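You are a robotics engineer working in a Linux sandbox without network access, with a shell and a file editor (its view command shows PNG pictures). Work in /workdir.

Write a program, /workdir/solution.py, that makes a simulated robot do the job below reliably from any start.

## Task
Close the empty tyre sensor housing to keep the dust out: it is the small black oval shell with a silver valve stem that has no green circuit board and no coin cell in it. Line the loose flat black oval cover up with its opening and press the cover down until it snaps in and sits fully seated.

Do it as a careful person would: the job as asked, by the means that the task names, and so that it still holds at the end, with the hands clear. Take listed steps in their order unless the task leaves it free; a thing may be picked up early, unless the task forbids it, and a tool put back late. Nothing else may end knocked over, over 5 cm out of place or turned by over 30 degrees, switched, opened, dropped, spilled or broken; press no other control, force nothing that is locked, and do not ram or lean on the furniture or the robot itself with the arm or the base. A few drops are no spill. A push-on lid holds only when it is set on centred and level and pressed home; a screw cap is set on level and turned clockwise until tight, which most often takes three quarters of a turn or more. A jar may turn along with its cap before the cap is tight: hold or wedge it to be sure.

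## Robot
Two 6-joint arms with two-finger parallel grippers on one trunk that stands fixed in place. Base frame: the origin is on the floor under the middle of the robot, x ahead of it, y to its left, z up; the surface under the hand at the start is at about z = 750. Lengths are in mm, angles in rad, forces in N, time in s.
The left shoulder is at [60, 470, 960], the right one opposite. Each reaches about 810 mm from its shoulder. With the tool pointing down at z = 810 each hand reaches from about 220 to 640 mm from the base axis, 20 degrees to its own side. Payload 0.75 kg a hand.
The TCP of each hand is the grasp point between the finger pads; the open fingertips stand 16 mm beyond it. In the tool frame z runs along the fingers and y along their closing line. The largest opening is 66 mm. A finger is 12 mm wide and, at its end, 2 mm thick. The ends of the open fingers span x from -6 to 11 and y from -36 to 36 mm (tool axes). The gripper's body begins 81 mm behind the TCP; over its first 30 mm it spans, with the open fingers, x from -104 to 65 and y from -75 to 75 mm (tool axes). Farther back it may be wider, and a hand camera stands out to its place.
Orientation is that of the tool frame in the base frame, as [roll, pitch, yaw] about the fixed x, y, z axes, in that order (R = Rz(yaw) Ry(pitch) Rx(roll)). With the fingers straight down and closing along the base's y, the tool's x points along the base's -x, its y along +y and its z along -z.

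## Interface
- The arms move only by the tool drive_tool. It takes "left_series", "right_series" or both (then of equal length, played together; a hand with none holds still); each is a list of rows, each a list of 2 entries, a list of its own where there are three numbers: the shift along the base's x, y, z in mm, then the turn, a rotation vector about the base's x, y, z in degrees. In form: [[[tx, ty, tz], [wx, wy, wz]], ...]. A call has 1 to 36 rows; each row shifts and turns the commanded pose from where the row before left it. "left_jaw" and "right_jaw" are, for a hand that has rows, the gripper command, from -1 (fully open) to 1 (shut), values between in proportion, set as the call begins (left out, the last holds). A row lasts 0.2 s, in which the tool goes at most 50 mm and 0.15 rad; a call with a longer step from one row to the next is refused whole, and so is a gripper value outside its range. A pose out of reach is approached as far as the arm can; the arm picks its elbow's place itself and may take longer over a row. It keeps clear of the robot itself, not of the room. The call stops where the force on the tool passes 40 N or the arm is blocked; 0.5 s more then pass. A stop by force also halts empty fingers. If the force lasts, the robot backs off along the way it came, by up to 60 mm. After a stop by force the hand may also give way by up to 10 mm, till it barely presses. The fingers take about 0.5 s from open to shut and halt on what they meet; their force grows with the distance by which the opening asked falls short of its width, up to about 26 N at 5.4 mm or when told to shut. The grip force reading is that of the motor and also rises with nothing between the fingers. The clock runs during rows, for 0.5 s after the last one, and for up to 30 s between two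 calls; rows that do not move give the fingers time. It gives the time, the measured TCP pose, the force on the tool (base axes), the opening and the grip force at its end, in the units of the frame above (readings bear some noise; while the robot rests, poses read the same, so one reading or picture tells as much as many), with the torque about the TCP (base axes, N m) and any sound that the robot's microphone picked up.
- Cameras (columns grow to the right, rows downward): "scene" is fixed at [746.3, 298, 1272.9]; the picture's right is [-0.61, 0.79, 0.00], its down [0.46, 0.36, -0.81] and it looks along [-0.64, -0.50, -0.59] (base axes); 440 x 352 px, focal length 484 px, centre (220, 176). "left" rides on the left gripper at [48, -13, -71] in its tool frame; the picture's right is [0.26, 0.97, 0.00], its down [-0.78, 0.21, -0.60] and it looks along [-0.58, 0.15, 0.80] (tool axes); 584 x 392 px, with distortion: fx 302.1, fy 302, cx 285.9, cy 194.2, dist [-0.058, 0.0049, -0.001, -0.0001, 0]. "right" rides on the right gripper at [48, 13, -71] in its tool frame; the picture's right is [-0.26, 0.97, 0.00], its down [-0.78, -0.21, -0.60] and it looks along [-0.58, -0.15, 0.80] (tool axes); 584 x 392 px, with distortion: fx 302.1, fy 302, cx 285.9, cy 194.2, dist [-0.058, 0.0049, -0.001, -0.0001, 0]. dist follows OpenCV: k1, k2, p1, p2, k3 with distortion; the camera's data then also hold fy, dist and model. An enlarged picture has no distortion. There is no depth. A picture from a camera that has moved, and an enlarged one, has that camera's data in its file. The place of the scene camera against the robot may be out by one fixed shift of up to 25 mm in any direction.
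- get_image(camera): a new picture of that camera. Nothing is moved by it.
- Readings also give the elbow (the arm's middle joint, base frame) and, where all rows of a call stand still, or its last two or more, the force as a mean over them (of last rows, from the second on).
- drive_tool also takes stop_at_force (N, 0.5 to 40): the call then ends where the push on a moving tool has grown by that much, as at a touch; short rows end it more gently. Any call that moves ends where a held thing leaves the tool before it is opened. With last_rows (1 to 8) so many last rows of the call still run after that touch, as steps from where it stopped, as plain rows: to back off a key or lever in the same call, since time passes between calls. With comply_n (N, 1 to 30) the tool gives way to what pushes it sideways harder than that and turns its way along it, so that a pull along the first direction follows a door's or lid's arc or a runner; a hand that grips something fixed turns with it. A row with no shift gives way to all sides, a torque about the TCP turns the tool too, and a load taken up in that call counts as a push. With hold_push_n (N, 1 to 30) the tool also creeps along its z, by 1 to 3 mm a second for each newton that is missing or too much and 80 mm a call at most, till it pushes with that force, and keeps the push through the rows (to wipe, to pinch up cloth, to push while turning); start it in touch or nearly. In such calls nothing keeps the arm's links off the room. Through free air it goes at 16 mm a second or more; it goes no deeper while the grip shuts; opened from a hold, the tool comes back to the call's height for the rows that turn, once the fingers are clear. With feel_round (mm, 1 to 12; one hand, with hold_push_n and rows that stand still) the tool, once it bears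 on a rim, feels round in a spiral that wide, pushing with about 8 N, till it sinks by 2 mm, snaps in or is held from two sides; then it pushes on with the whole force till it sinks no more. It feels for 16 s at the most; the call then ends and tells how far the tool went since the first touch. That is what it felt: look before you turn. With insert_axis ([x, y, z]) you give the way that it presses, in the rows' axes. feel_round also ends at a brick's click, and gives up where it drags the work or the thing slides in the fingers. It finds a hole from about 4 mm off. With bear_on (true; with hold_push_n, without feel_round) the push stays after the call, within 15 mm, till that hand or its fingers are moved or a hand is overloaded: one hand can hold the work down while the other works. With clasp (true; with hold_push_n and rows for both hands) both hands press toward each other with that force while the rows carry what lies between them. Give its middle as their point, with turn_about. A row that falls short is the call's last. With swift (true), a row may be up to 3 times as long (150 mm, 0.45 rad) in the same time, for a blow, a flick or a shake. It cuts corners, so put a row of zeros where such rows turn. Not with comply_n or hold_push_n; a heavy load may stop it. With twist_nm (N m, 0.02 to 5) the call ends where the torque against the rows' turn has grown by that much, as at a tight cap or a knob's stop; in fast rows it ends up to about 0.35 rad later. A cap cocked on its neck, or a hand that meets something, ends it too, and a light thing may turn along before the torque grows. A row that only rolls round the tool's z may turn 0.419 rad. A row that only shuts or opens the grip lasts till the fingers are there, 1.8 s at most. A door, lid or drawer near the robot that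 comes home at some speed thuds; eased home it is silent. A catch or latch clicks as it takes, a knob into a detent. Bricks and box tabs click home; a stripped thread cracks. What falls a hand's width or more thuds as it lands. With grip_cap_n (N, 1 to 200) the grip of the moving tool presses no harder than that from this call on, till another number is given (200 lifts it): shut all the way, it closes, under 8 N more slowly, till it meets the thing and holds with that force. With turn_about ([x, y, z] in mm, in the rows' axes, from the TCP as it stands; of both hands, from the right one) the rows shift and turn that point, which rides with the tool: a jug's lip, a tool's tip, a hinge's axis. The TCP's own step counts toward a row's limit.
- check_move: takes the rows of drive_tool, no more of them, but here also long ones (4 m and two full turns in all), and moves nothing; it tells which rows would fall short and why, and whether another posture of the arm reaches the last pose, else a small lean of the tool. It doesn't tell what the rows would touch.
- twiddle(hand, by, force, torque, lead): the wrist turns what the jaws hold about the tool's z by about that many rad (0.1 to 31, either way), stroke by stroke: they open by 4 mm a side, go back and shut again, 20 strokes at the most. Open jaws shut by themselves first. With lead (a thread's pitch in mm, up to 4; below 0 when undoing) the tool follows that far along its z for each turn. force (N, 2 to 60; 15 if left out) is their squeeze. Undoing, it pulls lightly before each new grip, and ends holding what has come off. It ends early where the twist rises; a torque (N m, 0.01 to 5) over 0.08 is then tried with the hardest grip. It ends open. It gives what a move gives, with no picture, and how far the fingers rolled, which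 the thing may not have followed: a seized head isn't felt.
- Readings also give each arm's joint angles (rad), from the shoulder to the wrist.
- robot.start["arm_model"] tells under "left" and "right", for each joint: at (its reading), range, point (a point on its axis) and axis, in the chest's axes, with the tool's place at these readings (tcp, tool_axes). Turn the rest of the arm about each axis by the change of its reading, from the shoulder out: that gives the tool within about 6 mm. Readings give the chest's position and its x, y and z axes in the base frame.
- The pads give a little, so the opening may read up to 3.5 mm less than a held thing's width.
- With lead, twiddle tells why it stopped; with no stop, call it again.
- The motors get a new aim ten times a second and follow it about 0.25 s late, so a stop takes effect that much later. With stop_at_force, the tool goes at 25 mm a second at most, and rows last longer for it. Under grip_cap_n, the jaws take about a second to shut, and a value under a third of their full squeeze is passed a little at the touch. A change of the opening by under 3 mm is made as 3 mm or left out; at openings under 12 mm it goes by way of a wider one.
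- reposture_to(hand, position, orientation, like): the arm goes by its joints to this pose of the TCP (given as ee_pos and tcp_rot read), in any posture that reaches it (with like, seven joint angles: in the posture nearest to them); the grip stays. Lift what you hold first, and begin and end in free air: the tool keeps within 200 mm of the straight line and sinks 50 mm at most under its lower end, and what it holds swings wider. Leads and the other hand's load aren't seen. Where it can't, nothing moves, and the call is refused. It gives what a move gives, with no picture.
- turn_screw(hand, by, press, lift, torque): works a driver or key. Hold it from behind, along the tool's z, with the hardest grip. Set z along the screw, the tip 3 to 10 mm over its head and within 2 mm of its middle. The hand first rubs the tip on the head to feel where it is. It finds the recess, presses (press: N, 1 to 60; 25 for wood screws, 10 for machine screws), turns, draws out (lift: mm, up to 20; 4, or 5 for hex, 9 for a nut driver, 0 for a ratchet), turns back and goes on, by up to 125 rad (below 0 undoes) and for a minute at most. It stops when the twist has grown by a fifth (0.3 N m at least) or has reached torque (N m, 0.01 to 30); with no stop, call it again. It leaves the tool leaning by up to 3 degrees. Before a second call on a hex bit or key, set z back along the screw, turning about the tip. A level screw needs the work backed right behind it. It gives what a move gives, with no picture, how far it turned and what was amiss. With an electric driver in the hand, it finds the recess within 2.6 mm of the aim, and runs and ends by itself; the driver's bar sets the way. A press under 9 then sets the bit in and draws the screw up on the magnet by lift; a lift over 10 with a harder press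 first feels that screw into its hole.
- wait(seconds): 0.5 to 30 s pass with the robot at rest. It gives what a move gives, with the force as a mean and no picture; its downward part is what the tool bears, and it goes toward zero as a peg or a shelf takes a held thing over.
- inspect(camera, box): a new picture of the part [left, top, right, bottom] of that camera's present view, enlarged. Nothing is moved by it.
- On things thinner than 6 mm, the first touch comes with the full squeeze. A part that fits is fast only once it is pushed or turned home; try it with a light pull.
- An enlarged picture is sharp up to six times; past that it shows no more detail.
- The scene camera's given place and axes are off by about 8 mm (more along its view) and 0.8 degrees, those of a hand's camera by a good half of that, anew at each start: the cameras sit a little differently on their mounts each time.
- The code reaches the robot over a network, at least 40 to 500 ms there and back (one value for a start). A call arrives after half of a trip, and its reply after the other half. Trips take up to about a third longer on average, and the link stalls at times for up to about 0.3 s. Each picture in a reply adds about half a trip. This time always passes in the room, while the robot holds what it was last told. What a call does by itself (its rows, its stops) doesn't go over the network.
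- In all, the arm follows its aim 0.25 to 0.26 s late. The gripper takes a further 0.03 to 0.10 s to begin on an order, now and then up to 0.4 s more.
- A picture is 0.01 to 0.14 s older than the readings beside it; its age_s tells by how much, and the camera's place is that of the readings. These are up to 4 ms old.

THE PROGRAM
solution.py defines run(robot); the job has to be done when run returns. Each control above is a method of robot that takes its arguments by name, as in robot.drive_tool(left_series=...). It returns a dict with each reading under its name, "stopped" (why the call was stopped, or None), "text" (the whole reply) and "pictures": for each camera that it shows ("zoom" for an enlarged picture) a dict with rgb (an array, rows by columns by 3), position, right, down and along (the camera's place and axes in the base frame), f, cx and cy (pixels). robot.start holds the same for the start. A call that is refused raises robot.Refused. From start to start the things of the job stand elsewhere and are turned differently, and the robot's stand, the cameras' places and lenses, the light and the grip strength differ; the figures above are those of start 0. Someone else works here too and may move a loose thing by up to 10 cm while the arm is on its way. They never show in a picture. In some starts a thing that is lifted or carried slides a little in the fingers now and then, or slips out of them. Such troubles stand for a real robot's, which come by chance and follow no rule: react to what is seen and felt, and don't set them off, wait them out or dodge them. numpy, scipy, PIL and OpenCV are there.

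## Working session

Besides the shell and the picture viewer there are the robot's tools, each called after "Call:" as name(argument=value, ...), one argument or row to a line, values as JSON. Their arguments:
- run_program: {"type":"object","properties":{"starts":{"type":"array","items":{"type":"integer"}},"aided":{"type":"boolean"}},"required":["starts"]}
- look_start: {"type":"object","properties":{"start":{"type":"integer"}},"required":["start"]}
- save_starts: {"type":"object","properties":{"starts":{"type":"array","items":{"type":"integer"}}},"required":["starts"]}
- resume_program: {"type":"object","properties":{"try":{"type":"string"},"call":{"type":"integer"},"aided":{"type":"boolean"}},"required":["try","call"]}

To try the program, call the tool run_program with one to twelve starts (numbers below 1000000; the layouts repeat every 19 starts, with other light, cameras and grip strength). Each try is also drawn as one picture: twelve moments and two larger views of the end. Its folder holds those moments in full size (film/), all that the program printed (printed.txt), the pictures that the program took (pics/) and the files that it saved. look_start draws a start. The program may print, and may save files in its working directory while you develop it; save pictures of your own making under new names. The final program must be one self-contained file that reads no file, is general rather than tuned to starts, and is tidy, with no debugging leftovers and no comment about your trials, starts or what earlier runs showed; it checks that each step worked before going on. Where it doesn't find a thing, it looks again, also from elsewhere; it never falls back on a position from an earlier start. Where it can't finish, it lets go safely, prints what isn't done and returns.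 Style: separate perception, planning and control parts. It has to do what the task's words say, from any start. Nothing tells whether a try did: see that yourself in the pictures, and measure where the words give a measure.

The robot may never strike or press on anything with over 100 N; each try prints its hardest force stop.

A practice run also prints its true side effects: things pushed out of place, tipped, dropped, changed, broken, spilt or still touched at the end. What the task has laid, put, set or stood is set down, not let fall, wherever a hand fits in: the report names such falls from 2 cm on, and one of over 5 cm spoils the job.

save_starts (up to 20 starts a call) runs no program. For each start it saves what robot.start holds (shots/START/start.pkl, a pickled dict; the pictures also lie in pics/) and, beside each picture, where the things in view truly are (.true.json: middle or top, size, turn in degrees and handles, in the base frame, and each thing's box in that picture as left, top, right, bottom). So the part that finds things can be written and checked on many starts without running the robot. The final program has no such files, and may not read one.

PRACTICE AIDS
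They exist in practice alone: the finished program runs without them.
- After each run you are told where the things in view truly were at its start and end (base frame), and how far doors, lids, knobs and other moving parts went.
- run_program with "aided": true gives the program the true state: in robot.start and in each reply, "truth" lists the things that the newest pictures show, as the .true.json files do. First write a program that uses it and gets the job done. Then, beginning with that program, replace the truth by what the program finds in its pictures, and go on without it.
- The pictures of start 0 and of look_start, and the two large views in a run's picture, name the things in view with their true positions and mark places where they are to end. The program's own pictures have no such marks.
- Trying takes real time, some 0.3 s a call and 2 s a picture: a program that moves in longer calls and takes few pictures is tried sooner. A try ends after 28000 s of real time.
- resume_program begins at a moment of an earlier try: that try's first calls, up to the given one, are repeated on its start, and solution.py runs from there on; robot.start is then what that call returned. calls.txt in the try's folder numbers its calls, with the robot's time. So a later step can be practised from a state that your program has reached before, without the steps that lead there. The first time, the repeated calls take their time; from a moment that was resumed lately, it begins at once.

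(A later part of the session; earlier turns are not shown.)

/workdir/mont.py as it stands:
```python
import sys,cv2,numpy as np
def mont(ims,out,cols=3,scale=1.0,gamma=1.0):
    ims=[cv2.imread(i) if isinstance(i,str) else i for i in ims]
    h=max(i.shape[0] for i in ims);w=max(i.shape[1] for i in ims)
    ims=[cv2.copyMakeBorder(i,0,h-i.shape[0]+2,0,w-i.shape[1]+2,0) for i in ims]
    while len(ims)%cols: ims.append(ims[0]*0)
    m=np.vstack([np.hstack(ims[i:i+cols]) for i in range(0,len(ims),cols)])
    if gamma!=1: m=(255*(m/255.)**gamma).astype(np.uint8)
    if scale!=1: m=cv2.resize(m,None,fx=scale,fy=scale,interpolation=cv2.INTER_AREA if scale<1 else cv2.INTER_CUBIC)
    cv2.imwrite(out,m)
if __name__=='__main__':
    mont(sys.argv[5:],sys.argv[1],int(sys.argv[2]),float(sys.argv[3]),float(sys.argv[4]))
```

View /workdir/v/a.png

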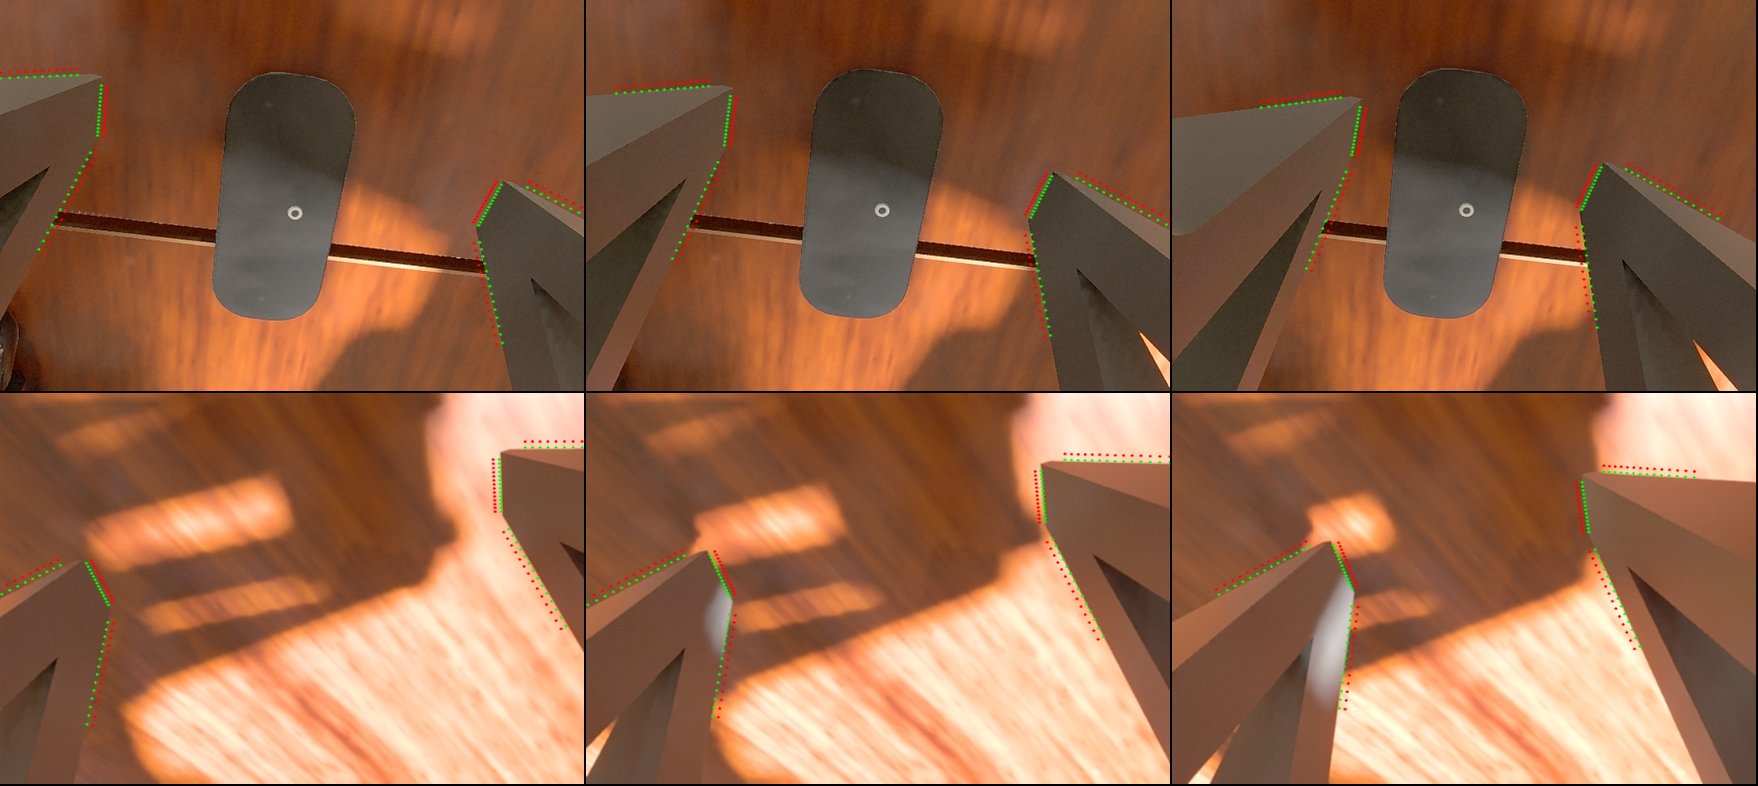

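```bash
cd /workdir; mkdir -p src; cat > src/a_geom.py <<'EOF'
import cv2
import numpy as np
from scipy.spatial.transform import Rotation

# ---------------------------------------------------------------- geometry

X, Y, Z = np.eye(3)


def frame(position=(0, 0, 0), rotation=None):
    """A rigid transform as a 4 x 4 matrix."""
    result = np.eye(4)
    result[:3, 3] = position
    if rotation is not None:
        result[:3, :3] = rotation
    return result


def turn(axis, degrees):
    return frame(rotation=Rotation.from_rotvec(axis * degrees, degrees=True).as_matrix())


def shift(x=0.0, y=0.0, z=0.0):
    return frame((x, y, z))


def inverse(pose):
    return frame(-pose[:3, :3].T @ pose[:3, 3], pose[:3, :3].T)


def apply(pose, points):
    return np.asarray(points) @ pose[:3, :3].T + pose[:3, 3]


def from_vector(vector):
    """A transform from a shift in mm and a rotation vector in degrees."""
    return frame(vector[:3], cv2.Rodrigues(np.radians(vector[3:]))[0])


def to_vector(pose):
    return np.r_[pose[:3, 3], Rotation.from_matrix(pose[:3, :3]).as_rotvec(degrees=True)]


def difference(target, current):
    """The shift (mm) and turn (degrees) along the base axes from one pose to another."""
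    return to_vector(frame(target[:3, 3] - current[:3, 3], target[:3, :3] @ current[:3, :3].T))


def heading(pose):
    return np.degrees(np.arctan2(pose[1, 0], pose[0, 0]))


def oval(length, width, radius, height):
    """Points round a level rectangle with rounded corners."""
    angle = np.linspace(0, np.pi / 2, 12)
    corner = np.c_[length / 2 - radius * (1 - np.cos(angle)), width / 2 - radius * (1 - np.sin(angle))]
    ring = np.vstack([corner, corner[::-1] * [-1, 1], -corner, corner[::-1] * [1, -1]])
    return np.c_[ring, np.full(len(ring), height)]


def oval_distance(points, length, width, radius):
    """How far points lie outside such a rectangle (negative inside), seen from above."""
    beyond = np.abs(points[..., :2]) - [length / 2 - radius, width / 2 - radius]
    return np.linalg.norm(np.maximum(beyond, 0), axis=-1) + np.minimum(beyond.max(axis=-1), 0) - radius


# ---------------------------------------------------------------- the parts and the gripper

# A part's frame lies in the middle of its top, x along its length and z up.
# The housing's valve stem points along its +y.
TABLE_HEIGHT = 750.0
COVER = (65.0, 27.8, 11.1)
COVER_HEIGHT = 2.6
RIM = (66.8, 29.6, 12.0)
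HOUSING_HEIGHT = 11.0
HOUSING_DEPTH = 7.9


def solid(outline, layers):
    """The corners of a convex body, from an outline and pairs of height and inset."""
    length, width, radius = outline
    return np.vstack([oval(length - 2 * inset, width - 2 * inset, radius - inset, height)
                      for height, inset in layers])


COVER_BODY = solid(COVER, [(0, 0), (-0.9, 0), (-2.0, 0.8)])
HOUSING_BODY = solid(RIM, [(-0.2, 0), (-3, 0.4), (-8, 1.3), (-10.5, 2.6)])

# The frame between the fingertips, in the tool frame: z up along the fingers, x toward the camera.
TIPS = shift(5.5, 0, 16) @ turn(X, 180)
FULL_OPENING = 66.0
EOF
cat > src/b_vision.py <<'EOF'


# ---------------------------------------------------------------- perception

class View:
    """A picture and the pose of its camera."""

    def __init__(self, picture, camera):
        self.rgb = np.asarray(picture["rgb"], np.float32)
        self.camera = camera
        self.focal = np.array([picture["f"], picture.get("fy", picture["f"])], float)
        self.centre = np.array([picture["cx"], picture["cy"]], float) - 0.5
        self.radial = np.array(picture.get("dist", (0, 0)), float)[:2]
        self.size = np.array(self.rgb.shape[1::-1])
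        red, green = self.rgb[..., 0], self.rgb[..., 1]
        # Near 0 on black plastic and near 1 on the table, which is red or, in glare, bright.
        self.table = np.maximum(np.clip((red - green) / (red + green + 15) / 0.35, 0, 1),
                                np.clip((red - 170) / 80, 0, 1))
        self.contrast = self.table + 0.2 * np.log(red + 10)

    def project(self, pose, points):
        """The pixels of points that are given in the frame `pose`."""
        local = apply(inverse(self.camera) @ pose, points)
        flat = local[..., :2] / np.maximum(local[..., 2:], 1e-3)
        square = np.minimum((flat ** 2).sum(axis=-1, keepdims=True), 2.5)
        return flat * (1 + self.radial[0] * square + self.radial[1] * square ** 2) * self.focal + self.centre

    def shows(self, pixels, margin=0):
        return np.all((pixels >= margin) & (pixels <= self.size - 1 - margin), axis=-1)

    def scale(self, pose):
        """Pixels per mm at the origin of `pose`."""
        return self.focal[0] / max((inverse(self.camera) @ pose)[2, 3], 1.0)

    def sample(self, image, pixels):
        pixels = pixels.astype(np.float32)
        return cv2.remap(image, pixels[..., 0], pixels[..., 1], cv2.INTER_LINEAR, borderValue=(np.nan,) * 4)


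def grid(half_x, half_y, step, height=0.0):
    """Points of a level raster round the origin; columns run along x and rows along y."""
    x, y = np.meshgrid(np.arange(-half_x, half_x + step / 2, step), np.arange(-half_y, half_y + step / 2, step))
    return np.dstack([x, y, np.full_like(x, height, float)])


def peak_offset(before, at, after):
    """Where the parabola through three samples has its top, in samples from the middle one."""
    return np.clip(0.5 * (before - after) / np.minimum(before - 2 * at + after, -1e-6), -0.5, 0.5)


def edge_profiles(view, pixels, normals, reach):
    """How strongly the picture steps from black plastic to table, along each normal."""
    steps = np.arange(-np.ceil(reach) - 4, np.ceil(reach) + 4.1, 0.5)
    tangents = np.c_[-normals[:, 1], normals[:, 0]]
    lines = pixels[:, None] + steps[None, :, None] * normals[:, None]
    values = np.mean([view.sample(view.contrast, lines + k * tangents[:, None]) for k in range(-2, 3)], axis=0)
    kernel = np.arange(-7, 8) * 0.5
    kernel = kernel * np.exp(-0.5 * (kernel / 1.3) ** 2)
    kernel /= kernel[kernel > 0].sum()
    return steps[7:-7], np.nan_to_num(np.lib.stride_tricks.sliding_window_view(values, 15, axis=1) @ kernel)


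def find_edges(view, pixels, normals, reach):
    """The edge nearest to each pixel along its normal, and whether there is one."""
    steps, strength = edge_profiles(view, pixels, normals, reach)
    best = np.argmax((strength * np.exp(-0.5 * (steps / reach) ** 2))[:, 1:-1], axis=1) + 1
    before, at, after = (strength[np.arange(len(best)), best + k] for k in (-1, 0, 1))
    offset = steps[best] + 0.5 * peak_offset(before, at, after)
    return pixels + offset[:, None] * normals, (at >= before) & (at >= after) & (at > 0.15)


def silhouette(view, pose, body, count=160):
    """Evenly spread points of a convex body's outline, and their outward normals in the picture."""
    pixels = view.project(pose, body)
    hull = cv2.convexHull(pixels.astype(np.float32), returnPoints=False)[:, 0]
    hull = np.r_[hull, hull[0]]
    sides = np.diff(pixels[hull], axis=0)
    lengths = np.linalg.norm(sides, axis=1) + 1e-9
    way = np.r_[0, np.cumsum(lengths)]
    places = (np.arange(count) + 0.5) / count * way[-1]
    side = np.searchsorted(way, places) - 1
    part = ((places - way[side]) / lengths[side])[:, None]
    points = body[hull[side]] * (1 - part) + body[hull[side + 1]] * part
    return points, np.c_[sides[side, 1], -sides[side, 0]] / lengths[side, None]


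def solve(residuals, prior, start, noise):
    """Robust least squares; `prior` gives residuals that are already scaled by their spread."""
    values = np.array(start, float)
    nudges = np.eye(len(values)) * 1e-3
    for _ in range(6):
        misfit, pull = residuals(values) / noise, prior(values)
        slope = np.array([residuals(values + d) / noise - misfit for d in nudges]).T / 1e-3
        pull_slope = np.array([prior(values + d) - pull for d in nudges]).T / 1e-3
        weighted = slope.T / (1 + (misfit / 2) ** 2)
        step = np.linalg.solve(weighted @ slope + pull_slope.T @ pull_slope, weighted @ misfit + pull_slope.T @ pull)
        values -= step
        if np.abs(step).max() < 0.005:
            break
    return values


def fit_outline(view, body, guess, spread, reaches, usable=None):
    """Fit a body's outline to the picture; gives its pose and the share of the outline that was found.

    `spread` tells how far the guess may be off along and about its own axes (mm, degrees), and
    `reaches` how far to search in each round (mm).
    """
    values, scale, share = np.zeros(6), view.scale(guess), 0.0
    for reach in reaches:
        reach = max(reach * scale, 2.0)
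        pose = guess @ from_vector(values)
        points, normals = silhouette(view, pose, body)
        if usable:
            keep = usable(points)
            points, normals = points[keep], normals[keep]
        total = len(points)
        edges, found = find_edges(view, view.project(pose, points), normals, reach)
        if found.sum() < 12:
            return pose, 0.0
        points, normals, edges = points[found], normals[found], edges[found]

        def residuals(v):
            return ((view.project(guess @ from_vector(v), points) - edges) * normals).sum(axis=1)

        values = solve(residuals, lambda v: v / spread, values, max(reach / 5, 0.6))
        share = np.sum(np.abs(residuals(values)) < max(1.2, 0.3 * scale)) / total
    return guess @ from_vector(values), share


def finger_edges(opening):
    """Points along three edges at the end of each finger, in the frame between the fingertips."""
    lines = np.array([[(5.2, 0, 0), (-5.2, 0, 0)],
                      [(-5.2, 0, 0), (-13.6, 2.4, 22)],
                      [(9.8, 10.5, 22), (5.2, 1.8, 0)]]) + [0, opening / 2, 0]
    lines = np.vstack([lines, lines[:, ::-1] * [1, -1, 1]])
    part = np.linspace(0.1, 0.9, 12)[None, :, None]
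    return lines[:, :1] * (1 - part) + lines[:, 1:] * part


def locate_camera(views, opening):
    """Where a hand's camera truly sits, from the fingers in pictures with different backgrounds.

    The views are posed in the frame between the fingertips; so is the result.
    """
    view = views[0]
    view.contrast = np.mean([other.contrast for other in views], axis=0)
    lines = finger_edges(opening)
    points = lines.reshape(-1, 3)
    along = np.diff(view.project(frame(), lines[:, [0, -1]]), axis=1)[:, 0]
    normals = np.c_[-along[:, 1], along[:, 0]] / np.linalg.norm(along, axis=1)[:, None]
    normals = np.repeat(normals, lines.shape[1], axis=0)
    smooth = cv2.GaussianBlur(view.contrast, (0, 0), 1.5)
    span = np.arange(-11, 11.1, 0.75)
    trials = np.array(np.meshgrid(span, span, span)).reshape(3, -1).T
    pixels = view.project(frame(), points[None] + trials[:, None])
    step = view.sample(smooth, pixels + 3 * normals) - view.sample(smooth, pixels - 3 * normals)
    offset = trials[np.argmax(np.clip(np.nan_to_num(step), -0.2, 0.3).sum(axis=1))]
    for reach in (4, 2):
        edges, found = find_edges(view, view.project(shift(*offset), points), normals, reach)

        def residuals(v):
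            return ((view.project(shift(*v), points) - edges) * normals).sum(axis=1)[found]

        offset = solve(residuals, lambda v: v / 5, offset, 0.5)
    return shift(*-offset) @ view.camera, np.sum(np.abs(residuals(offset)) < 1) / len(points)
EOF
cat > dev.py <<'EOF'
import pickle,json,glob,sys
src=''.join(open(f).read() for f in sorted(glob.glob('/workdir/src/[a-d]_*.py')))
exec(src)
from mont import mont
np.set_printoptions(precision=2,suppress=True,linewidth=170)
def campose(p):
    return frame(p['position'],Rotation.from_matrix(np.array([p['right'],p['down'],p['along']]).T).as_matrix())
def toolpose(r,h): return frame(r[h+'_ee_pos'],Rotation.from_euler('xyz',r[h+'_tcp_rot']).as_matrix())
def draw(view,uv,col=(0,255,0),im=None,r=12):
    if im is None: im=np.ascontiguousarray((255*(view.rgb[:,:,::-1]/255.)**.6).astype(np.uint8))
    for u in np.reshape(uv,(-1,2)): cv2.circle(im,(int(u[0]*16),int(u[1]*16)),r,col,-1,cv2.LINE_AA,4)
    return im
def truths(s):
    T={}
    for c in ['scene','left','right']:
        for t in json.load(open(f'shots/{s}/pics/000_{c}.true.json'))['things']: T.setdefault(t['name'],t)
    return T
EOF
cat > t1.py <<'EOF'
from dev import *
import time
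o=[]
for s in range(19):
    d=pickle.load(open(f'shots/{s}/start.pkl','rb'));r=[]
    for h in('left','right'):
        p=d['pictures'][h];cam=inverse(toolpose(d,h)@TIPS)@campose(p);v=View(p,cam);t=time.time()
        c,q=locate_camera([v],d[h+'_opening']);r+=[c[:3,3]-cam[:3,3],round(q,2)]
        v.camera=c;o.append(draw(v,v.project(frame(),finger_edges(66)))[60:260,100:480])
    print(s,*r,round(time.time()-t,2))
mont(o[:20],'v/a.png',4)
EOF
python3 t1.py
```

```text
0 [0. 0. 0.] 0.0 [0. 0. 0.] 0.0 0.21
1 [10.76  8.86  3.43] 0.12 [ 8.98 -3.18 -4.37] 0.01 0.18
2 [-6.12  7.81 -2.05] 0.01 [-7.07  2.25  1.61] 0.01 0.21
3 [ 6.41  4.32 -1.45] 0.14 [-10.12  -8.95  -2.27] 0.03 0.19
4 [ -0.97 -12.    -3.67] 0.15 [-10.01 -11.74   4.52] 0.06 0.21
5 [0. 0. 0.] 0.0 [0. 0. 0.] 0.0 0.19
6 [ 6.77  9.02 -3.53] 0.07 [0. 0. 0.] 0.0 0.23
7 [0. 0. 0.] 0.0 [0. 0. 0.] 0.0 0.18
8 [0.54 0.9  0.  ] 0.15 [ -4.32 -12.23  -4.83] 0.04 0.17
9 [ 8.69 -2.36 -3.82] 0.03 [0. 0. 0.] 0.0 0.21
10 [0. 0. 0.] 0.0 [-5.39 -2.21  2.31] 0.04 0.29
11 [0. 0. 0.] 0.0 [11.05 -3.94 -7.52] 0.03 0.18
12 [ 12.01  -2.08 -10.33] 0.1 [ 8.24  0.67 -4.66] 0.06 0.16
13 [ 0.14 -2.12 -0.72] 0.14 [-4.98 11.19 -1.7 ] 0.01 0.19
14 [9.12 7.83 6.74] 0.12 [-4.33  1.55  1.32] 0.03 0.2
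15 [0. 0. 0.] 0.0 [ 3.26 -0.5  -7.55] 0.1 0.28
16 [11.2   9.03 -8.02] 0.11 [  3.45 -11.55  -0.9 ] 0.01 0.21
17 [-6.81 10.7  -2.07] 0.04 [-0.39  7.79 -2.42] 0.01 0.21
18 [-0.66 -8.25 -0.05] 0.03 [0. 0. 0.] 0.0 0.22
```

```bash
cd /workdir; ls; cat src/a_geom.py; cat src/b_vision.py
```

```text
an1.py
an2.py
an3.py
an4.py
an5.py
an6.py
calcover.py
calf.py
calh.py
dev.py
hs.pkl
kin.py
lib0.py
mont.py
pics
runs
sfm.pkl
sfm.py
sfm2.pkl
sfm2.py
sfm3.pkl
sfm3.py
shots
solution.py
src
start0
t1.py
v
vis0.py
import cv2
import numpy as np
from scipy.spatial.transform import Rotation

# ---------------------------------------------------------------- geometry

X, Y, Z = np.eye(3)


def frame(position=(0, 0, 0), rotation=None):
    """A rigid transform as a 4 x 4 matrix."""
    result = np.eye(4)
    result[:3, 3] = position
    if rotation is not None:
        result[:3, :3] = rotation
    return result


def turn(axis, degrees):
    return frame(rotation=Rotation.from_rotvec(axis * degrees, degrees=True).as_matrix())


def shift(x=0.0, y=0.0, z=0.0):
    return frame((x, y, z))


def inverse(pose):
    return frame(-pose[:3, :3].T @ pose[:3, 3], pose[:3, :3].T)


def apply(pose, points):
    return np.asarray(points) @ pose[:3, :3].T + pose[:3, 3]


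def from_vector(vector):
    """A transform from a shift in mm and a rotation vector in degrees."""
    return frame(vector[:3], cv2.Rodrigues(np.radians(vector[3:]))[0])


def to_vector(pose):
    return np.r_[pose[:3, 3], Rotation.from_matrix(pose[:3, :3]).as_rotvec(degrees=True)]


def difference(target, current):
    """The shift (mm) and turn (degrees) along the base axes from one pose to another."""
    return to_vector(frame(target[:3, 3] - current[:3, 3], target[:3, :3] @ current[:3, :3].T))


def heading(pose):
    return np.degrees(np.arctan2(pose[1, 0], pose[0, 0]))


def oval(length, width, radius, height):
    """Points round a level rectangle with rounded corners."""
    angle = np.linspace(0, np.pi / 2, 12)
    corner = np.c_[length / 2 - radius * (1 - np.cos(angle)), width / 2 - radius * (1 - np.sin(angle))]
    ring = np.vstack([corner, corner[::-1] * [-1, 1], -corner, corner[::-1] * [1, -1]])
    return np.c_[ring, np.full(len(ring), height)]


def oval_distance(points, length, width, radius):
    """How far points lie outside such a rectangle (negative inside), seen from above."""
    beyond = np.abs(points[..., :2]) - [length / 2 - radius, width / 2 - radius]
    return np.linalg.norm(np.maximum(beyond, 0), axis=-1) + np.minimum(beyond.max(axis=-1), 0) - radius


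# ---------------------------------------------------------------- the parts and the gripper

# A part's frame lies in the middle of its top, x along its length and z up.
# The housing's valve stem points along its +y.
TABLE_HEIGHT = 750.0
COVER = (65.0, 27.8, 11.1)
COVER_HEIGHT = 2.6
RIM = (66.8, 29.6, 12.0)
HOUSING_HEIGHT = 11.0
HOUSING_DEPTH = 7.9


def solid(outline, layers):
    """The corners of a convex body, from an outline and pairs of height and inset."""
    length, width, radius = outline
    return np.vstack([oval(length - 2 * inset, width - 2 * inset, radius - inset, height)
                      for height, inset in layers])


COVER_BODY = solid(COVER, [(0, 0), (-0.9, 0), (-2.0, 0.8)])
HOUSING_BODY = solid(RIM, [(-0.2, 0), (-3, 0.4), (-8, 1.3), (-10.5, 2.6)])

# The frame between the fingertips, in the tool frame: z up along the fingers, x toward the camera.
TIPS = shift(5.5, 0, 16) @ turn(X, 180)
FULL_OPENING = 66.0


# ---------------------------------------------------------------- perception

class View:
    """A picture and the pose of its camera."""

    def __init__(self, picture, camera):
        self.rgb = np.asarray(picture["rgb"], np.float32)
        self.camera = camera
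        self.focal = np.array([picture["f"], picture.get("fy", picture["f"])], float)
        self.centre = np.array([picture["cx"], picture["cy"]], float) - 0.5
        self.radial = np.array(picture.get("dist", (0, 0)), float)[:2]
        self.size = np.array(self.rgb.shape[1::-1])
        red, green = self.rgb[..., 0], self.rgb[..., 1]
        # Near 0 on black plastic and near 1 on the table, which is red or, in glare, bright.
        self.table = np.maximum(np.clip((red - green) / (red + green + 15) / 0.35, 0, 1),
                                np.clip((red - 170) / 80, 0, 1))
        self.contrast = self.table + 0.2 * np.log(red + 10)

    def project(self, pose, points):
        """The pixels of points that are given in the frame `pose`."""
        local = apply(inverse(self.camera) @ pose, points)
        flat = local[..., :2] / np.maximum(local[..., 2:], 1e-3)
        square = np.minimum((flat ** 2).sum(axis=-1, keepdims=True), 2.5)
        return flat * (1 + self.radial[0] * square + self.radial[1] * square ** 2) * self.focal + self.centre

    def shows(self, pixels, margin=0):
        return np.all((pixels >= margin) & (pixels <= self.size - 1 - margin), axis=-1)

    def scale(self, pose):
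        """Pixels per mm at the origin of `pose`."""
        return self.focal[0] / max((inverse(self.camera) @ pose)[2, 3], 1.0)

    def sample(self, image, pixels):
        pixels = pixels.astype(np.float32)
        return cv2.remap(image, pixels[..., 0], pixels[..., 1], cv2.INTER_LINEAR, borderValue=(np.nan,) * 4)


def grid(half_x, half_y, step, height=0.0):
    """Points of a level raster round the origin; columns run along x and rows along y."""
    x, y = np.meshgrid(np.arange(-half_x, half_x + step / 2, step), np.arange(-half_y, half_y + step / 2, step))
    return np.dstack([x, y, np.full_like(x, height, float)])


def peak_offset(before, at, after):
    """Where the parabola through three samples has its top, in samples from the middle one."""
    return np.clip(0.5 * (before - after) / np.minimum(before - 2 * at + after, -1e-6), -0.5, 0.5)


def edge_profiles(view, pixels, normals, reach):
    """How strongly the picture steps from black plastic to table, along each normal."""
    steps = np.arange(-np.ceil(reach) - 4, np.ceil(reach) + 4.1, 0.5)
    tangents = np.c_[-normals[:, 1], normals[:, 0]]
    lines = pixels[:, None] + steps[None, :, None] * normals[:, None]
    values = np.mean([view.sample(view.contrast, lines + k * tangents[:, None]) for k in range(-2, 3)], axis=0)
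    kernel = np.arange(-7, 8) * 0.5
    kernel = kernel * np.exp(-0.5 * (kernel / 1.3) ** 2)
    kernel /= kernel[kernel > 0].sum()
    return steps[7:-7], np.nan_to_num(np.lib.stride_tricks.sliding_window_view(values, 15, axis=1) @ kernel)


def find_edges(view, pixels, normals, reach):
    """The edge nearest to each pixel along its normal, and whether there is one."""
    steps, strength = edge_profiles(view, pixels, normals, reach)
    best = np.argmax((strength * np.exp(-0.5 * (steps / reach) ** 2))[:, 1:-1], axis=1) + 1
    before, at, after = (strength[np.arange(len(best)), best + k] for k in (-1, 0, 1))
    offset = steps[best] + 0.5 * peak_offset(before, at, after)
    return pixels + offset[:, None] * normals, (at >= before) & (at >= after) & (at > 0.15)


def silhouette(view, pose, body, count=160):
    """Evenly spread points of a convex body's outline, and their outward normals in the picture."""
    pixels = view.project(pose, body)
    hull = cv2.convexHull(pixels.astype(np.float32), returnPoints=False)[:, 0]
    hull = np.r_[hull, hull[0]]
    sides = np.diff(pixels[hull], axis=0)
    lengths = np.linalg.norm(sides, axis=1) + 1e-9
    way = np.r_[0, np.cumsum(lengths)]
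    places = (np.arange(count) + 0.5) / count * way[-1]
    side = np.searchsorted(way, places) - 1
    part = ((places - way[side]) / lengths[side])[:, None]
    points = body[hull[side]] * (1 - part) + body[hull[side + 1]] * part
    return points, np.c_[sides[side, 1], -sides[side, 0]] / lengths[side, None]


def solve(residuals, prior, start, noise):
    """Robust least squares; `prior` gives residuals that are already scaled by their spread."""
    values = np.array(start, float)
    nudges = np.eye(len(values)) * 1e-3
    for _ in range(6):
        misfit, pull = residuals(values) / noise, prior(values)
        slope = np.array([residuals(values + d) / noise - misfit for d in nudges]).T / 1e-3
        pull_slope = np.array([prior(values + d) - pull for d in nudges]).T / 1e-3
        weighted = slope.T / (1 + (misfit / 2) ** 2)
        step = np.linalg.solve(weighted @ slope + pull_slope.T @ pull_slope, weighted @ misfit + pull_slope.T @ pull)
        values -= step
        if np.abs(step).max() < 0.005:
            break
    return values


def fit_outline(view, body, guess, spread, reaches, usable=None):
    """Fit a body's outline to the picture; gives its pose and the share of the outline that was found.

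    `spread` tells how far the guess may be off along and about its own axes (mm, degrees), and
    `reaches` how far to search in each round (mm).
    """
    values, scale, share = np.zeros(6), view.scale(guess), 0.0
    for reach in reaches:
        reach = max(reach * scale, 2.0)
        pose = guess @ from_vector(values)
        points, normals = silhouette(view, pose, body)
        if usable:
            keep = usable(points)
            points, normals = points[keep], normals[keep]
        total = len(points)
        edges, found = find_edges(view, view.project(pose, points), normals, reach)
        if found.sum() < 12:
            return pose, 0.0
        points, normals, edges = points[found], normals[found], edges[found]

        def residuals(v):
            return ((view.project(guess @ from_vector(v), points) - edges) * normals).sum(axis=1)

        values = solve(residuals, lambda v: v / spread, values, max(reach / 5, 0.6))
        share = np.sum(np.abs(residuals(values)) < max(1.2, 0.3 * scale)) / total
    return guess @ from_vector(values), share


def finger_edges(opening):
    """Points along three edges at the end of each finger, in the frame between the fingertips."""
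    lines = np.array([[(5.2, 0, 0), (-5.2, 0, 0)],
                      [(-5.2, 0, 0), (-13.6, 2.4, 22)],
                      [(9.8, 10.5, 22), (5.2, 1.8, 0)]]) + [0, opening / 2, 0]
    lines = np.vstack([lines, lines[:, ::-1] * [1, -1, 1]])
    part = np.linspace(0.1, 0.9, 12)[None, :, None]
    return lines[:, :1] * (1 - part) + lines[:, 1:] * part


def locate_camera(views, opening):
    """Where a hand's camera truly sits, from the fingers in pictures with different backgrounds.

    The views are posed in the frame between the fingertips; so is the result.
    """
    view = views[0]
    view.contrast = np.mean([other.contrast for other in views], axis=0)
    lines = finger_edges(opening)
    points = lines.reshape(-1, 3)
    along = np.diff(view.project(frame(), lines[:, [0, -1]]), axis=1)[:, 0]
    normals = np.c_[-along[:, 1], along[:, 0]] / np.linalg.norm(along, axis=1)[:, None]
    normals = np.repeat(normals, lines.shape[1], axis=0)
    smooth = cv2.GaussianBlur(view.contrast, (0, 0), 1.5)
    span = np.arange(-11, 11.1, 0.75)
    trials = np.array(np.meshgrid(span, span, span)).reshape(3, -1).T
    pixels = view.project(frame(), points[None] + trials[:, None])
    step = view.sample(smooth, pixels + 3 * normals) - view.sample(smooth, pixels - 3 * normals)
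    offset = trials[np.argmax(np.clip(np.nan_to_num(step), -0.2, 0.3).sum(axis=1))]
    for reach in (4, 2):
        edges, found = find_edges(view, view.project(shift(*offset), points), normals, reach)

        def residuals(v):
            return ((view.project(shift(*v), points) - edges) * normals).sum(axis=1)[found]

        offset = solve(residuals, lambda v: v / 5, offset, 0.5)
    return shift(*-offset) @ view.camera, np.sum(np.abs(residuals(offset)) < 1) / len(points)
```

```bash
cd /workdir; cat dev.py; cat t1.py; cat lib0.py; cat kin.py; cat solution.py
```

```text
import pickle,json,glob,sys
src=''.join(open(f).read() for f in sorted(glob.glob('/workdir/src/[a-d]_*.py')))
exec(src)
from mont import mont
np.set_printoptions(precision=2,suppress=True,linewidth=170)
def campose(p):
    return frame(p['position'],Rotation.from_matrix(np.array([p['right'],p['down'],p['along']]).T).as_matrix())
def toolpose(r,h): return frame(r[h+'_ee_pos'],Rotation.from_euler('xyz',r[h+'_tcp_rot']).as_matrix())
def draw(view,uv,col=(0,255,0),im=None,r=12):
    if im is None: im=np.ascontiguousarray((255*(view.rgb[:,:,::-1]/255.)**.6).astype(np.uint8))
    for u in np.reshape(uv,(-1,2)): cv2.circle(im,(int(u[0]*16),int(u[1]*16)),r,col,-1,cv2.LINE_AA,4)
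    return im
def truths(s):
    T={}
    for c in ['scene','left','right']:
        for t in json.load(open(f'shots/{s}/pics/000_{c}.true.json'))['things']: T.setdefault(t['name'],t)
    return T
from dev import *
import time
o=[]
for s in range(19):
    d=pickle.load(open(f'shots/{s}/start.pkl','rb'));r=[]
    for h in('left','right'):
        p=d['pictures'][h];cam=inverse(toolpose(d,h)@TIPS)@campose(p);v=View(p,cam);t=time.time()
        c,q=locate_camera([v],d[h+'_opening']);r+=[c[:3,3]-cam[:3,3],round(q,2)]
        v.camera=c;o.append(draw(v,v.project(frame(),finger_edges(66)))[60:260,100:480])
    print(s,*r,round(time.time()-t,2))
mont(o[:20],'v/a.png',4)
import numpy as np, pickle, cv2
from scipy.spatial.transform import Rotation as Rot
np.set_printoptions(precision=2,suppress=True,linewidth=150)
DOWN=np.array([[-1.,0,0],[0,1,0],[0,0,-1]])
def Rz(d): return Rot.from_euler('z',d,degrees=True).as_matrix()
def Ry(d): return Rot.from_euler('y',d,degrees=True).as_matrix()
def Rx(d): return Rot.from_euler('x',d,degrees=True).as_matrix()
class Rig:
    def __init__(s,robot):
        s.r=robot; s.last=robot.start; s.log=[]
    def pose(s,h):
        return np.array(s.last[h+'_ee_pos'],float),Rot.from_euler('xyz',s.last[h+'_tcp_rot']).as_matrix()
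    def call(s,name,**k):
        r=getattr(s.r,name)(**k)
        if 'left_ee_pos' in r: s.last=r
        s.log.append((name,k,r)); return r
    def rows(s,d,w,step=40,ang=7.5):
        n=int(max(1,np.ceil(np.linalg.norm(d)/step),np.ceil(np.linalg.norm(w)/ang)))
        return [[list(map(float,np.array(d)/n)),list(map(float,np.array(w)/n))]]*n
    def rel(s,h,d,w=(0,0,0),step=40,jaw=None,still=0,**k):
        rows=s.rows(d,w,step)+[[[0,0,0],[0,0,0]]]*still
        k[h+'_series']=rows
        if jaw is not None:k[h+'_jaw']=jaw
        r=s.call('drive_tool',**k)
        p,R=s.pose(h)
        print('rel',h,np.array(d,float),np.array(w,float),'->',p,Rot.from_matrix(R@DOWN.T).as_rotvec(degrees=True),'F',r[h+'_wrist_force'],'op',r[h+'_opening'],r[h+'_gripper_force'],r['stopped'],'t',r['time'])
        return r
    def goto(s,h,p,R,n=1,**k):
        for i in range(n):
            p0,R0=s.pose(h)
            r=s.rel(h,np.array(p)-p0,Rot.from_matrix(R@R0.T).as_rotvec(degrees=True),**k)
        return r
    def save(s): pickle.dump(s.log,open('log.pkl','wb'))
def project(pic,P):
    d=np.atleast_2d(P)-pic['position']
    x=d@pic['right']/(d@pic['along']);y=d@pic['down']/(d@pic['along'])
    if 'dist' in pic:
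        r2=x*x+y*y;k=1+pic['dist'][0]*r2+pic['dist'][1]*r2*r2;x=x*k;y=y*k
    return np.c_[x*pic['f']+pic['cx'],y*pic['f']+pic['cy']]
def truth(r,name):
    for t in r.get('truth',[]):
        if t['name']==name:return t
import numpy as np
from scipy.spatial.transform import Rotation as Rot
J=[0,1,3,4,5,6]
class Kin:
    def __init__(s,start,h):
        m=start['arm_model'][h];A=np.array(start['chest axes']).T;c=np.array(start['chest position'])
        s.at=np.array(m['at'])[J];s.pt=np.array(m['point'])[J]@A.T+c;s.ax=np.array(m['axis'])[J]@A.T
        s.tcp=A@np.array(m['tcp'])+c;s.R=Rot.from_matrix(A@np.array(m['tool_axes']).T).as_matrix()
    def fk(s,q):
        R=np.eye(3);t=np.zeros(3);axs=[];pts=[]
        for i in range(6):
            axs.append(R@s.ax[i]);pts.append(R@s.pt[i]+t)
            Q=Rot.from_rotvec(s.ax[i]*(q[i]-s.at[i])).as_matrix()
            t=t+R@(s.pt[i]-Q@s.pt[i]);R=R@Q
        p=R@s.tcp+t;axs=np.array(axs)
        return p,R@s.R,np.vstack([np.cross(axs,p-np.array(pts)).T,axs.T])
    def ik(s,p,R,q):
        q=np.array(q,float)
        for i in range(30):
            a,B,Jm=s.fk(q);e=np.r_[p-a,200*Rot.from_matrix(R@B.T).as_rotvec()]
            if np.abs(e).max()<1e-4:break
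            Jm=Jm*np.array([1,1,1,200,200,200])[:,None]
            q=q+np.clip(np.linalg.solve(Jm.T@Jm+1*np.eye(6),Jm.T@e),-.3,.3)
        return q
import numpy as np, pickle, cv2
from scipy.spatial.transform import Rotation as Rot
np.set_printoptions(precision=2,suppress=True,linewidth=150)
DOWN=np.array([[-1.,0,0],[0,1,0],[0,0,-1]])
def Rz(d): return Rot.from_euler('z',d,degrees=True).as_matrix()
def Ry(d): return Rot.from_euler('y',d,degrees=True).as_matrix()
def Rx(d): return Rot.from_euler('x',d,degrees=True).as_matrix()
class Rig:
    def __init__(s,robot):
        s.r=robot; s.last=robot.start; s.log=[]
    def pose(s,h):
        return np.array(s.last[h+'_ee_pos'],float),Rot.from_euler('xyz',s.last[h+'_tcp_rot']).as_matrix()
    def call(s,name,**k):
        r=getattr(s.r,name)(**k)
        if 'left_ee_pos' in r: s.last=r
        s.log.append((name,k,r)); return r
    def rows(s,d,w,step=40,ang=7.5):
        n=int(max(1,np.ceil(np.linalg.norm(d)/step),np.ceil(np.linalg.norm(w)/ang)))
        return [[list(map(float,np.array(d)/n)),list(map(float,np.array(w)/n))]]*n
    def rel(s,h,d,w=(0,0,0),step=40,jaw=None,still=0,**k):
        rows=s.rows(d,w,step)+[[[0,0,0],[0,0,0]]]*still
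        k[h+'_series']=rows
        if jaw is not None:k[h+'_jaw']=jaw
        r=s.call('drive_tool',**k)
        p,R=s.pose(h)
        print('rel',h,np.array(d,float),np.array(w,float),'->',p,Rot.from_matrix(R@DOWN.T).as_rotvec(degrees=True),'F',r[h+'_wrist_force'],'op',r[h+'_opening'],r[h+'_gripper_force'],r['stopped'],'t',r['time'])
        return r
    def goto(s,h,p,R,n=1,**k):
        for i in range(n):
            p0,R0=s.pose(h)
            r=s.rel(h,np.array(p)-p0,Rot.from_matrix(R@R0.T).as_rotvec(degrees=True),**k)
        return r
    def save(s): pickle.dump(s.log,open('log.pkl','wb'))
def project(pic,P):
    d=np.atleast_2d(P)-pic['position']
    x=d@pic['right']/(d@pic['along']);y=d@pic['down']/(d@pic['along'])
    if 'dist' in pic:
        r2=x*x+y*y;k=1+pic['dist'][0]*r2+pic['dist'][1]*r2*r2;x=x*k;y=y*k
    return np.c_[x*pic['f']+pic['cx'],y*pic['f']+pic['cy']]
def truth(r,name):
    for t in r.get('truth',[]):
        if t['name']==name:return t
import numpy as np
from scipy.spatial.transform import Rotation as Rot
J=[0,1,3,4,5,6]
class Kin:
    def __init__(s,start,h):
        m=start['arm_model'][h];A=np.array(start['chest axes']).T;c=np.array(start['chest position'])
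        s.at=np.array(m['at'])[J];s.pt=np.array(m['point'])[J]@A.T+c;s.ax=np.array(m['axis'])[J]@A.T
        s.tcp=A@np.array(m['tcp'])+c;s.R=Rot.from_matrix(A@np.array(m['tool_axes']).T).as_matrix()
    def fk(s,q):
        R=np.eye(3);t=np.zeros(3);axs=[];pts=[]
        for i in range(6):
            axs.append(R@s.ax[i]);pts.append(R@s.pt[i]+t)
            Q=Rot.from_rotvec(s.ax[i]*(q[i]-s.at[i])).as_matrix()
            t=t+R@(s.pt[i]-Q@s.pt[i]);R=R@Q
        p=R@s.tcp+t;axs=np.array(axs)
        return p,R@s.R,np.vstack([np.cross(axs,p-np.array(pts)).T,axs.T])
    def ik(s,p,R,q):
        q=np.array(q,float)
        for i in range(30):
            a,B,Jm=s.fk(q);e=np.r_[p-a,200*Rot.from_matrix(R@B.T).as_rotvec()]
            if np.abs(e).max()<1e-4:break
            Jm=Jm*np.array([1,1,1,200,200,200])[:,None]
            q=q+np.clip(np.linalg.solve(Jm.T@Jm+1*np.eye(6),Jm.T@e),-.3,.3)
        return q
def run(robot):
    g=Rig(robot);rng=np.random.default_rng(1)
    for h,tgt in(('left',[400,115,800]),('right',[480,-110,800])):
        K=Kin(robot.start,h)
        def qm():
            p,R=g.pose(h);return K.ik(p,R,np.array(g.last[h+'_joint angles'])[J])
        cmd=list(g.pose(h))
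        print(h,g.last[h+'_ee_pos'],g.last[h+'_tcp_rot'])
        r=g.call('reposture_to',hand=h,position=list(cmd[0]),orientation=g.last[h+'_tcp_rot'],like=g.last[h+'_joint angles'])
        print(r['stopped'],r['time'],g.last[h+'_ee_pos'],g.last[h+'_tcp_rot'])
        def row(p,R):
            r=[list(p-cmd[0]),list(Rot.from_matrix(R@cmd[1].T).as_rotvec(degrees=True))];cmd[:]=[p,R];return r
        R=Rz(-90 if h=='left' else 60)@DOWN
        d,w=row(np.array(tgt,float),R);g.rel(h,d,w,still=3)
        D=np.array([2,17,7,2,3,2])*1e-3;Z=[[0,0,0],[0,0,0]]
        c=np.array([0,-5,0,0,0,0])*1e-3
        W=np.array([10,10,3,150,150,500.])
        for k in range(8):
            pt=np.array(tgt)+rng.uniform(-3,3,3)+[0,0,-2*k];Rt=Rz(rng.uniform(-1,1))@R;hist=[]
            for it in range(10):
                p,Rm=g.pose(h);q=qm();Jm=K.fk(q)[2]
                e=np.r_[pt-p,Rot.from_matrix(Rt@Rm.T).as_rotvec()]
                hist.append('%.1f/%.1f/%.1f'%(np.hypot(*e[:2]),e[2],np.degrees(e[5])))
                act=np.ones(6,bool)
                for j in (1,2,0,None):
                    A=Jm*W[:,None]*act;dq=np.linalg.solve(A.T@A+np.eye(6)*100**2,A.T@(W*e))
                    if j is not None and abs(dq[j])<[.3e-3,1e-3,.8e-3][j]:act[j]=False
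                dq*=.8
                ff=D*np.clip(dq/np.array([.3,.3,.3,1,1,1])*1e3,-1,1)
                g.call('drive_tool',**{h+'_series':[row(*K.fk(q+c+dq+ff)[:2]),Z]})
                c+=np.clip(.7*(dq-(qm()-q)),-.01,.01)
            print(' '.join(hist),c*1e3)
        d,w=row(np.array([300,250 if h=='left' else -250,900.]),DOWN);g.rel(h,d,w,still=3)
```

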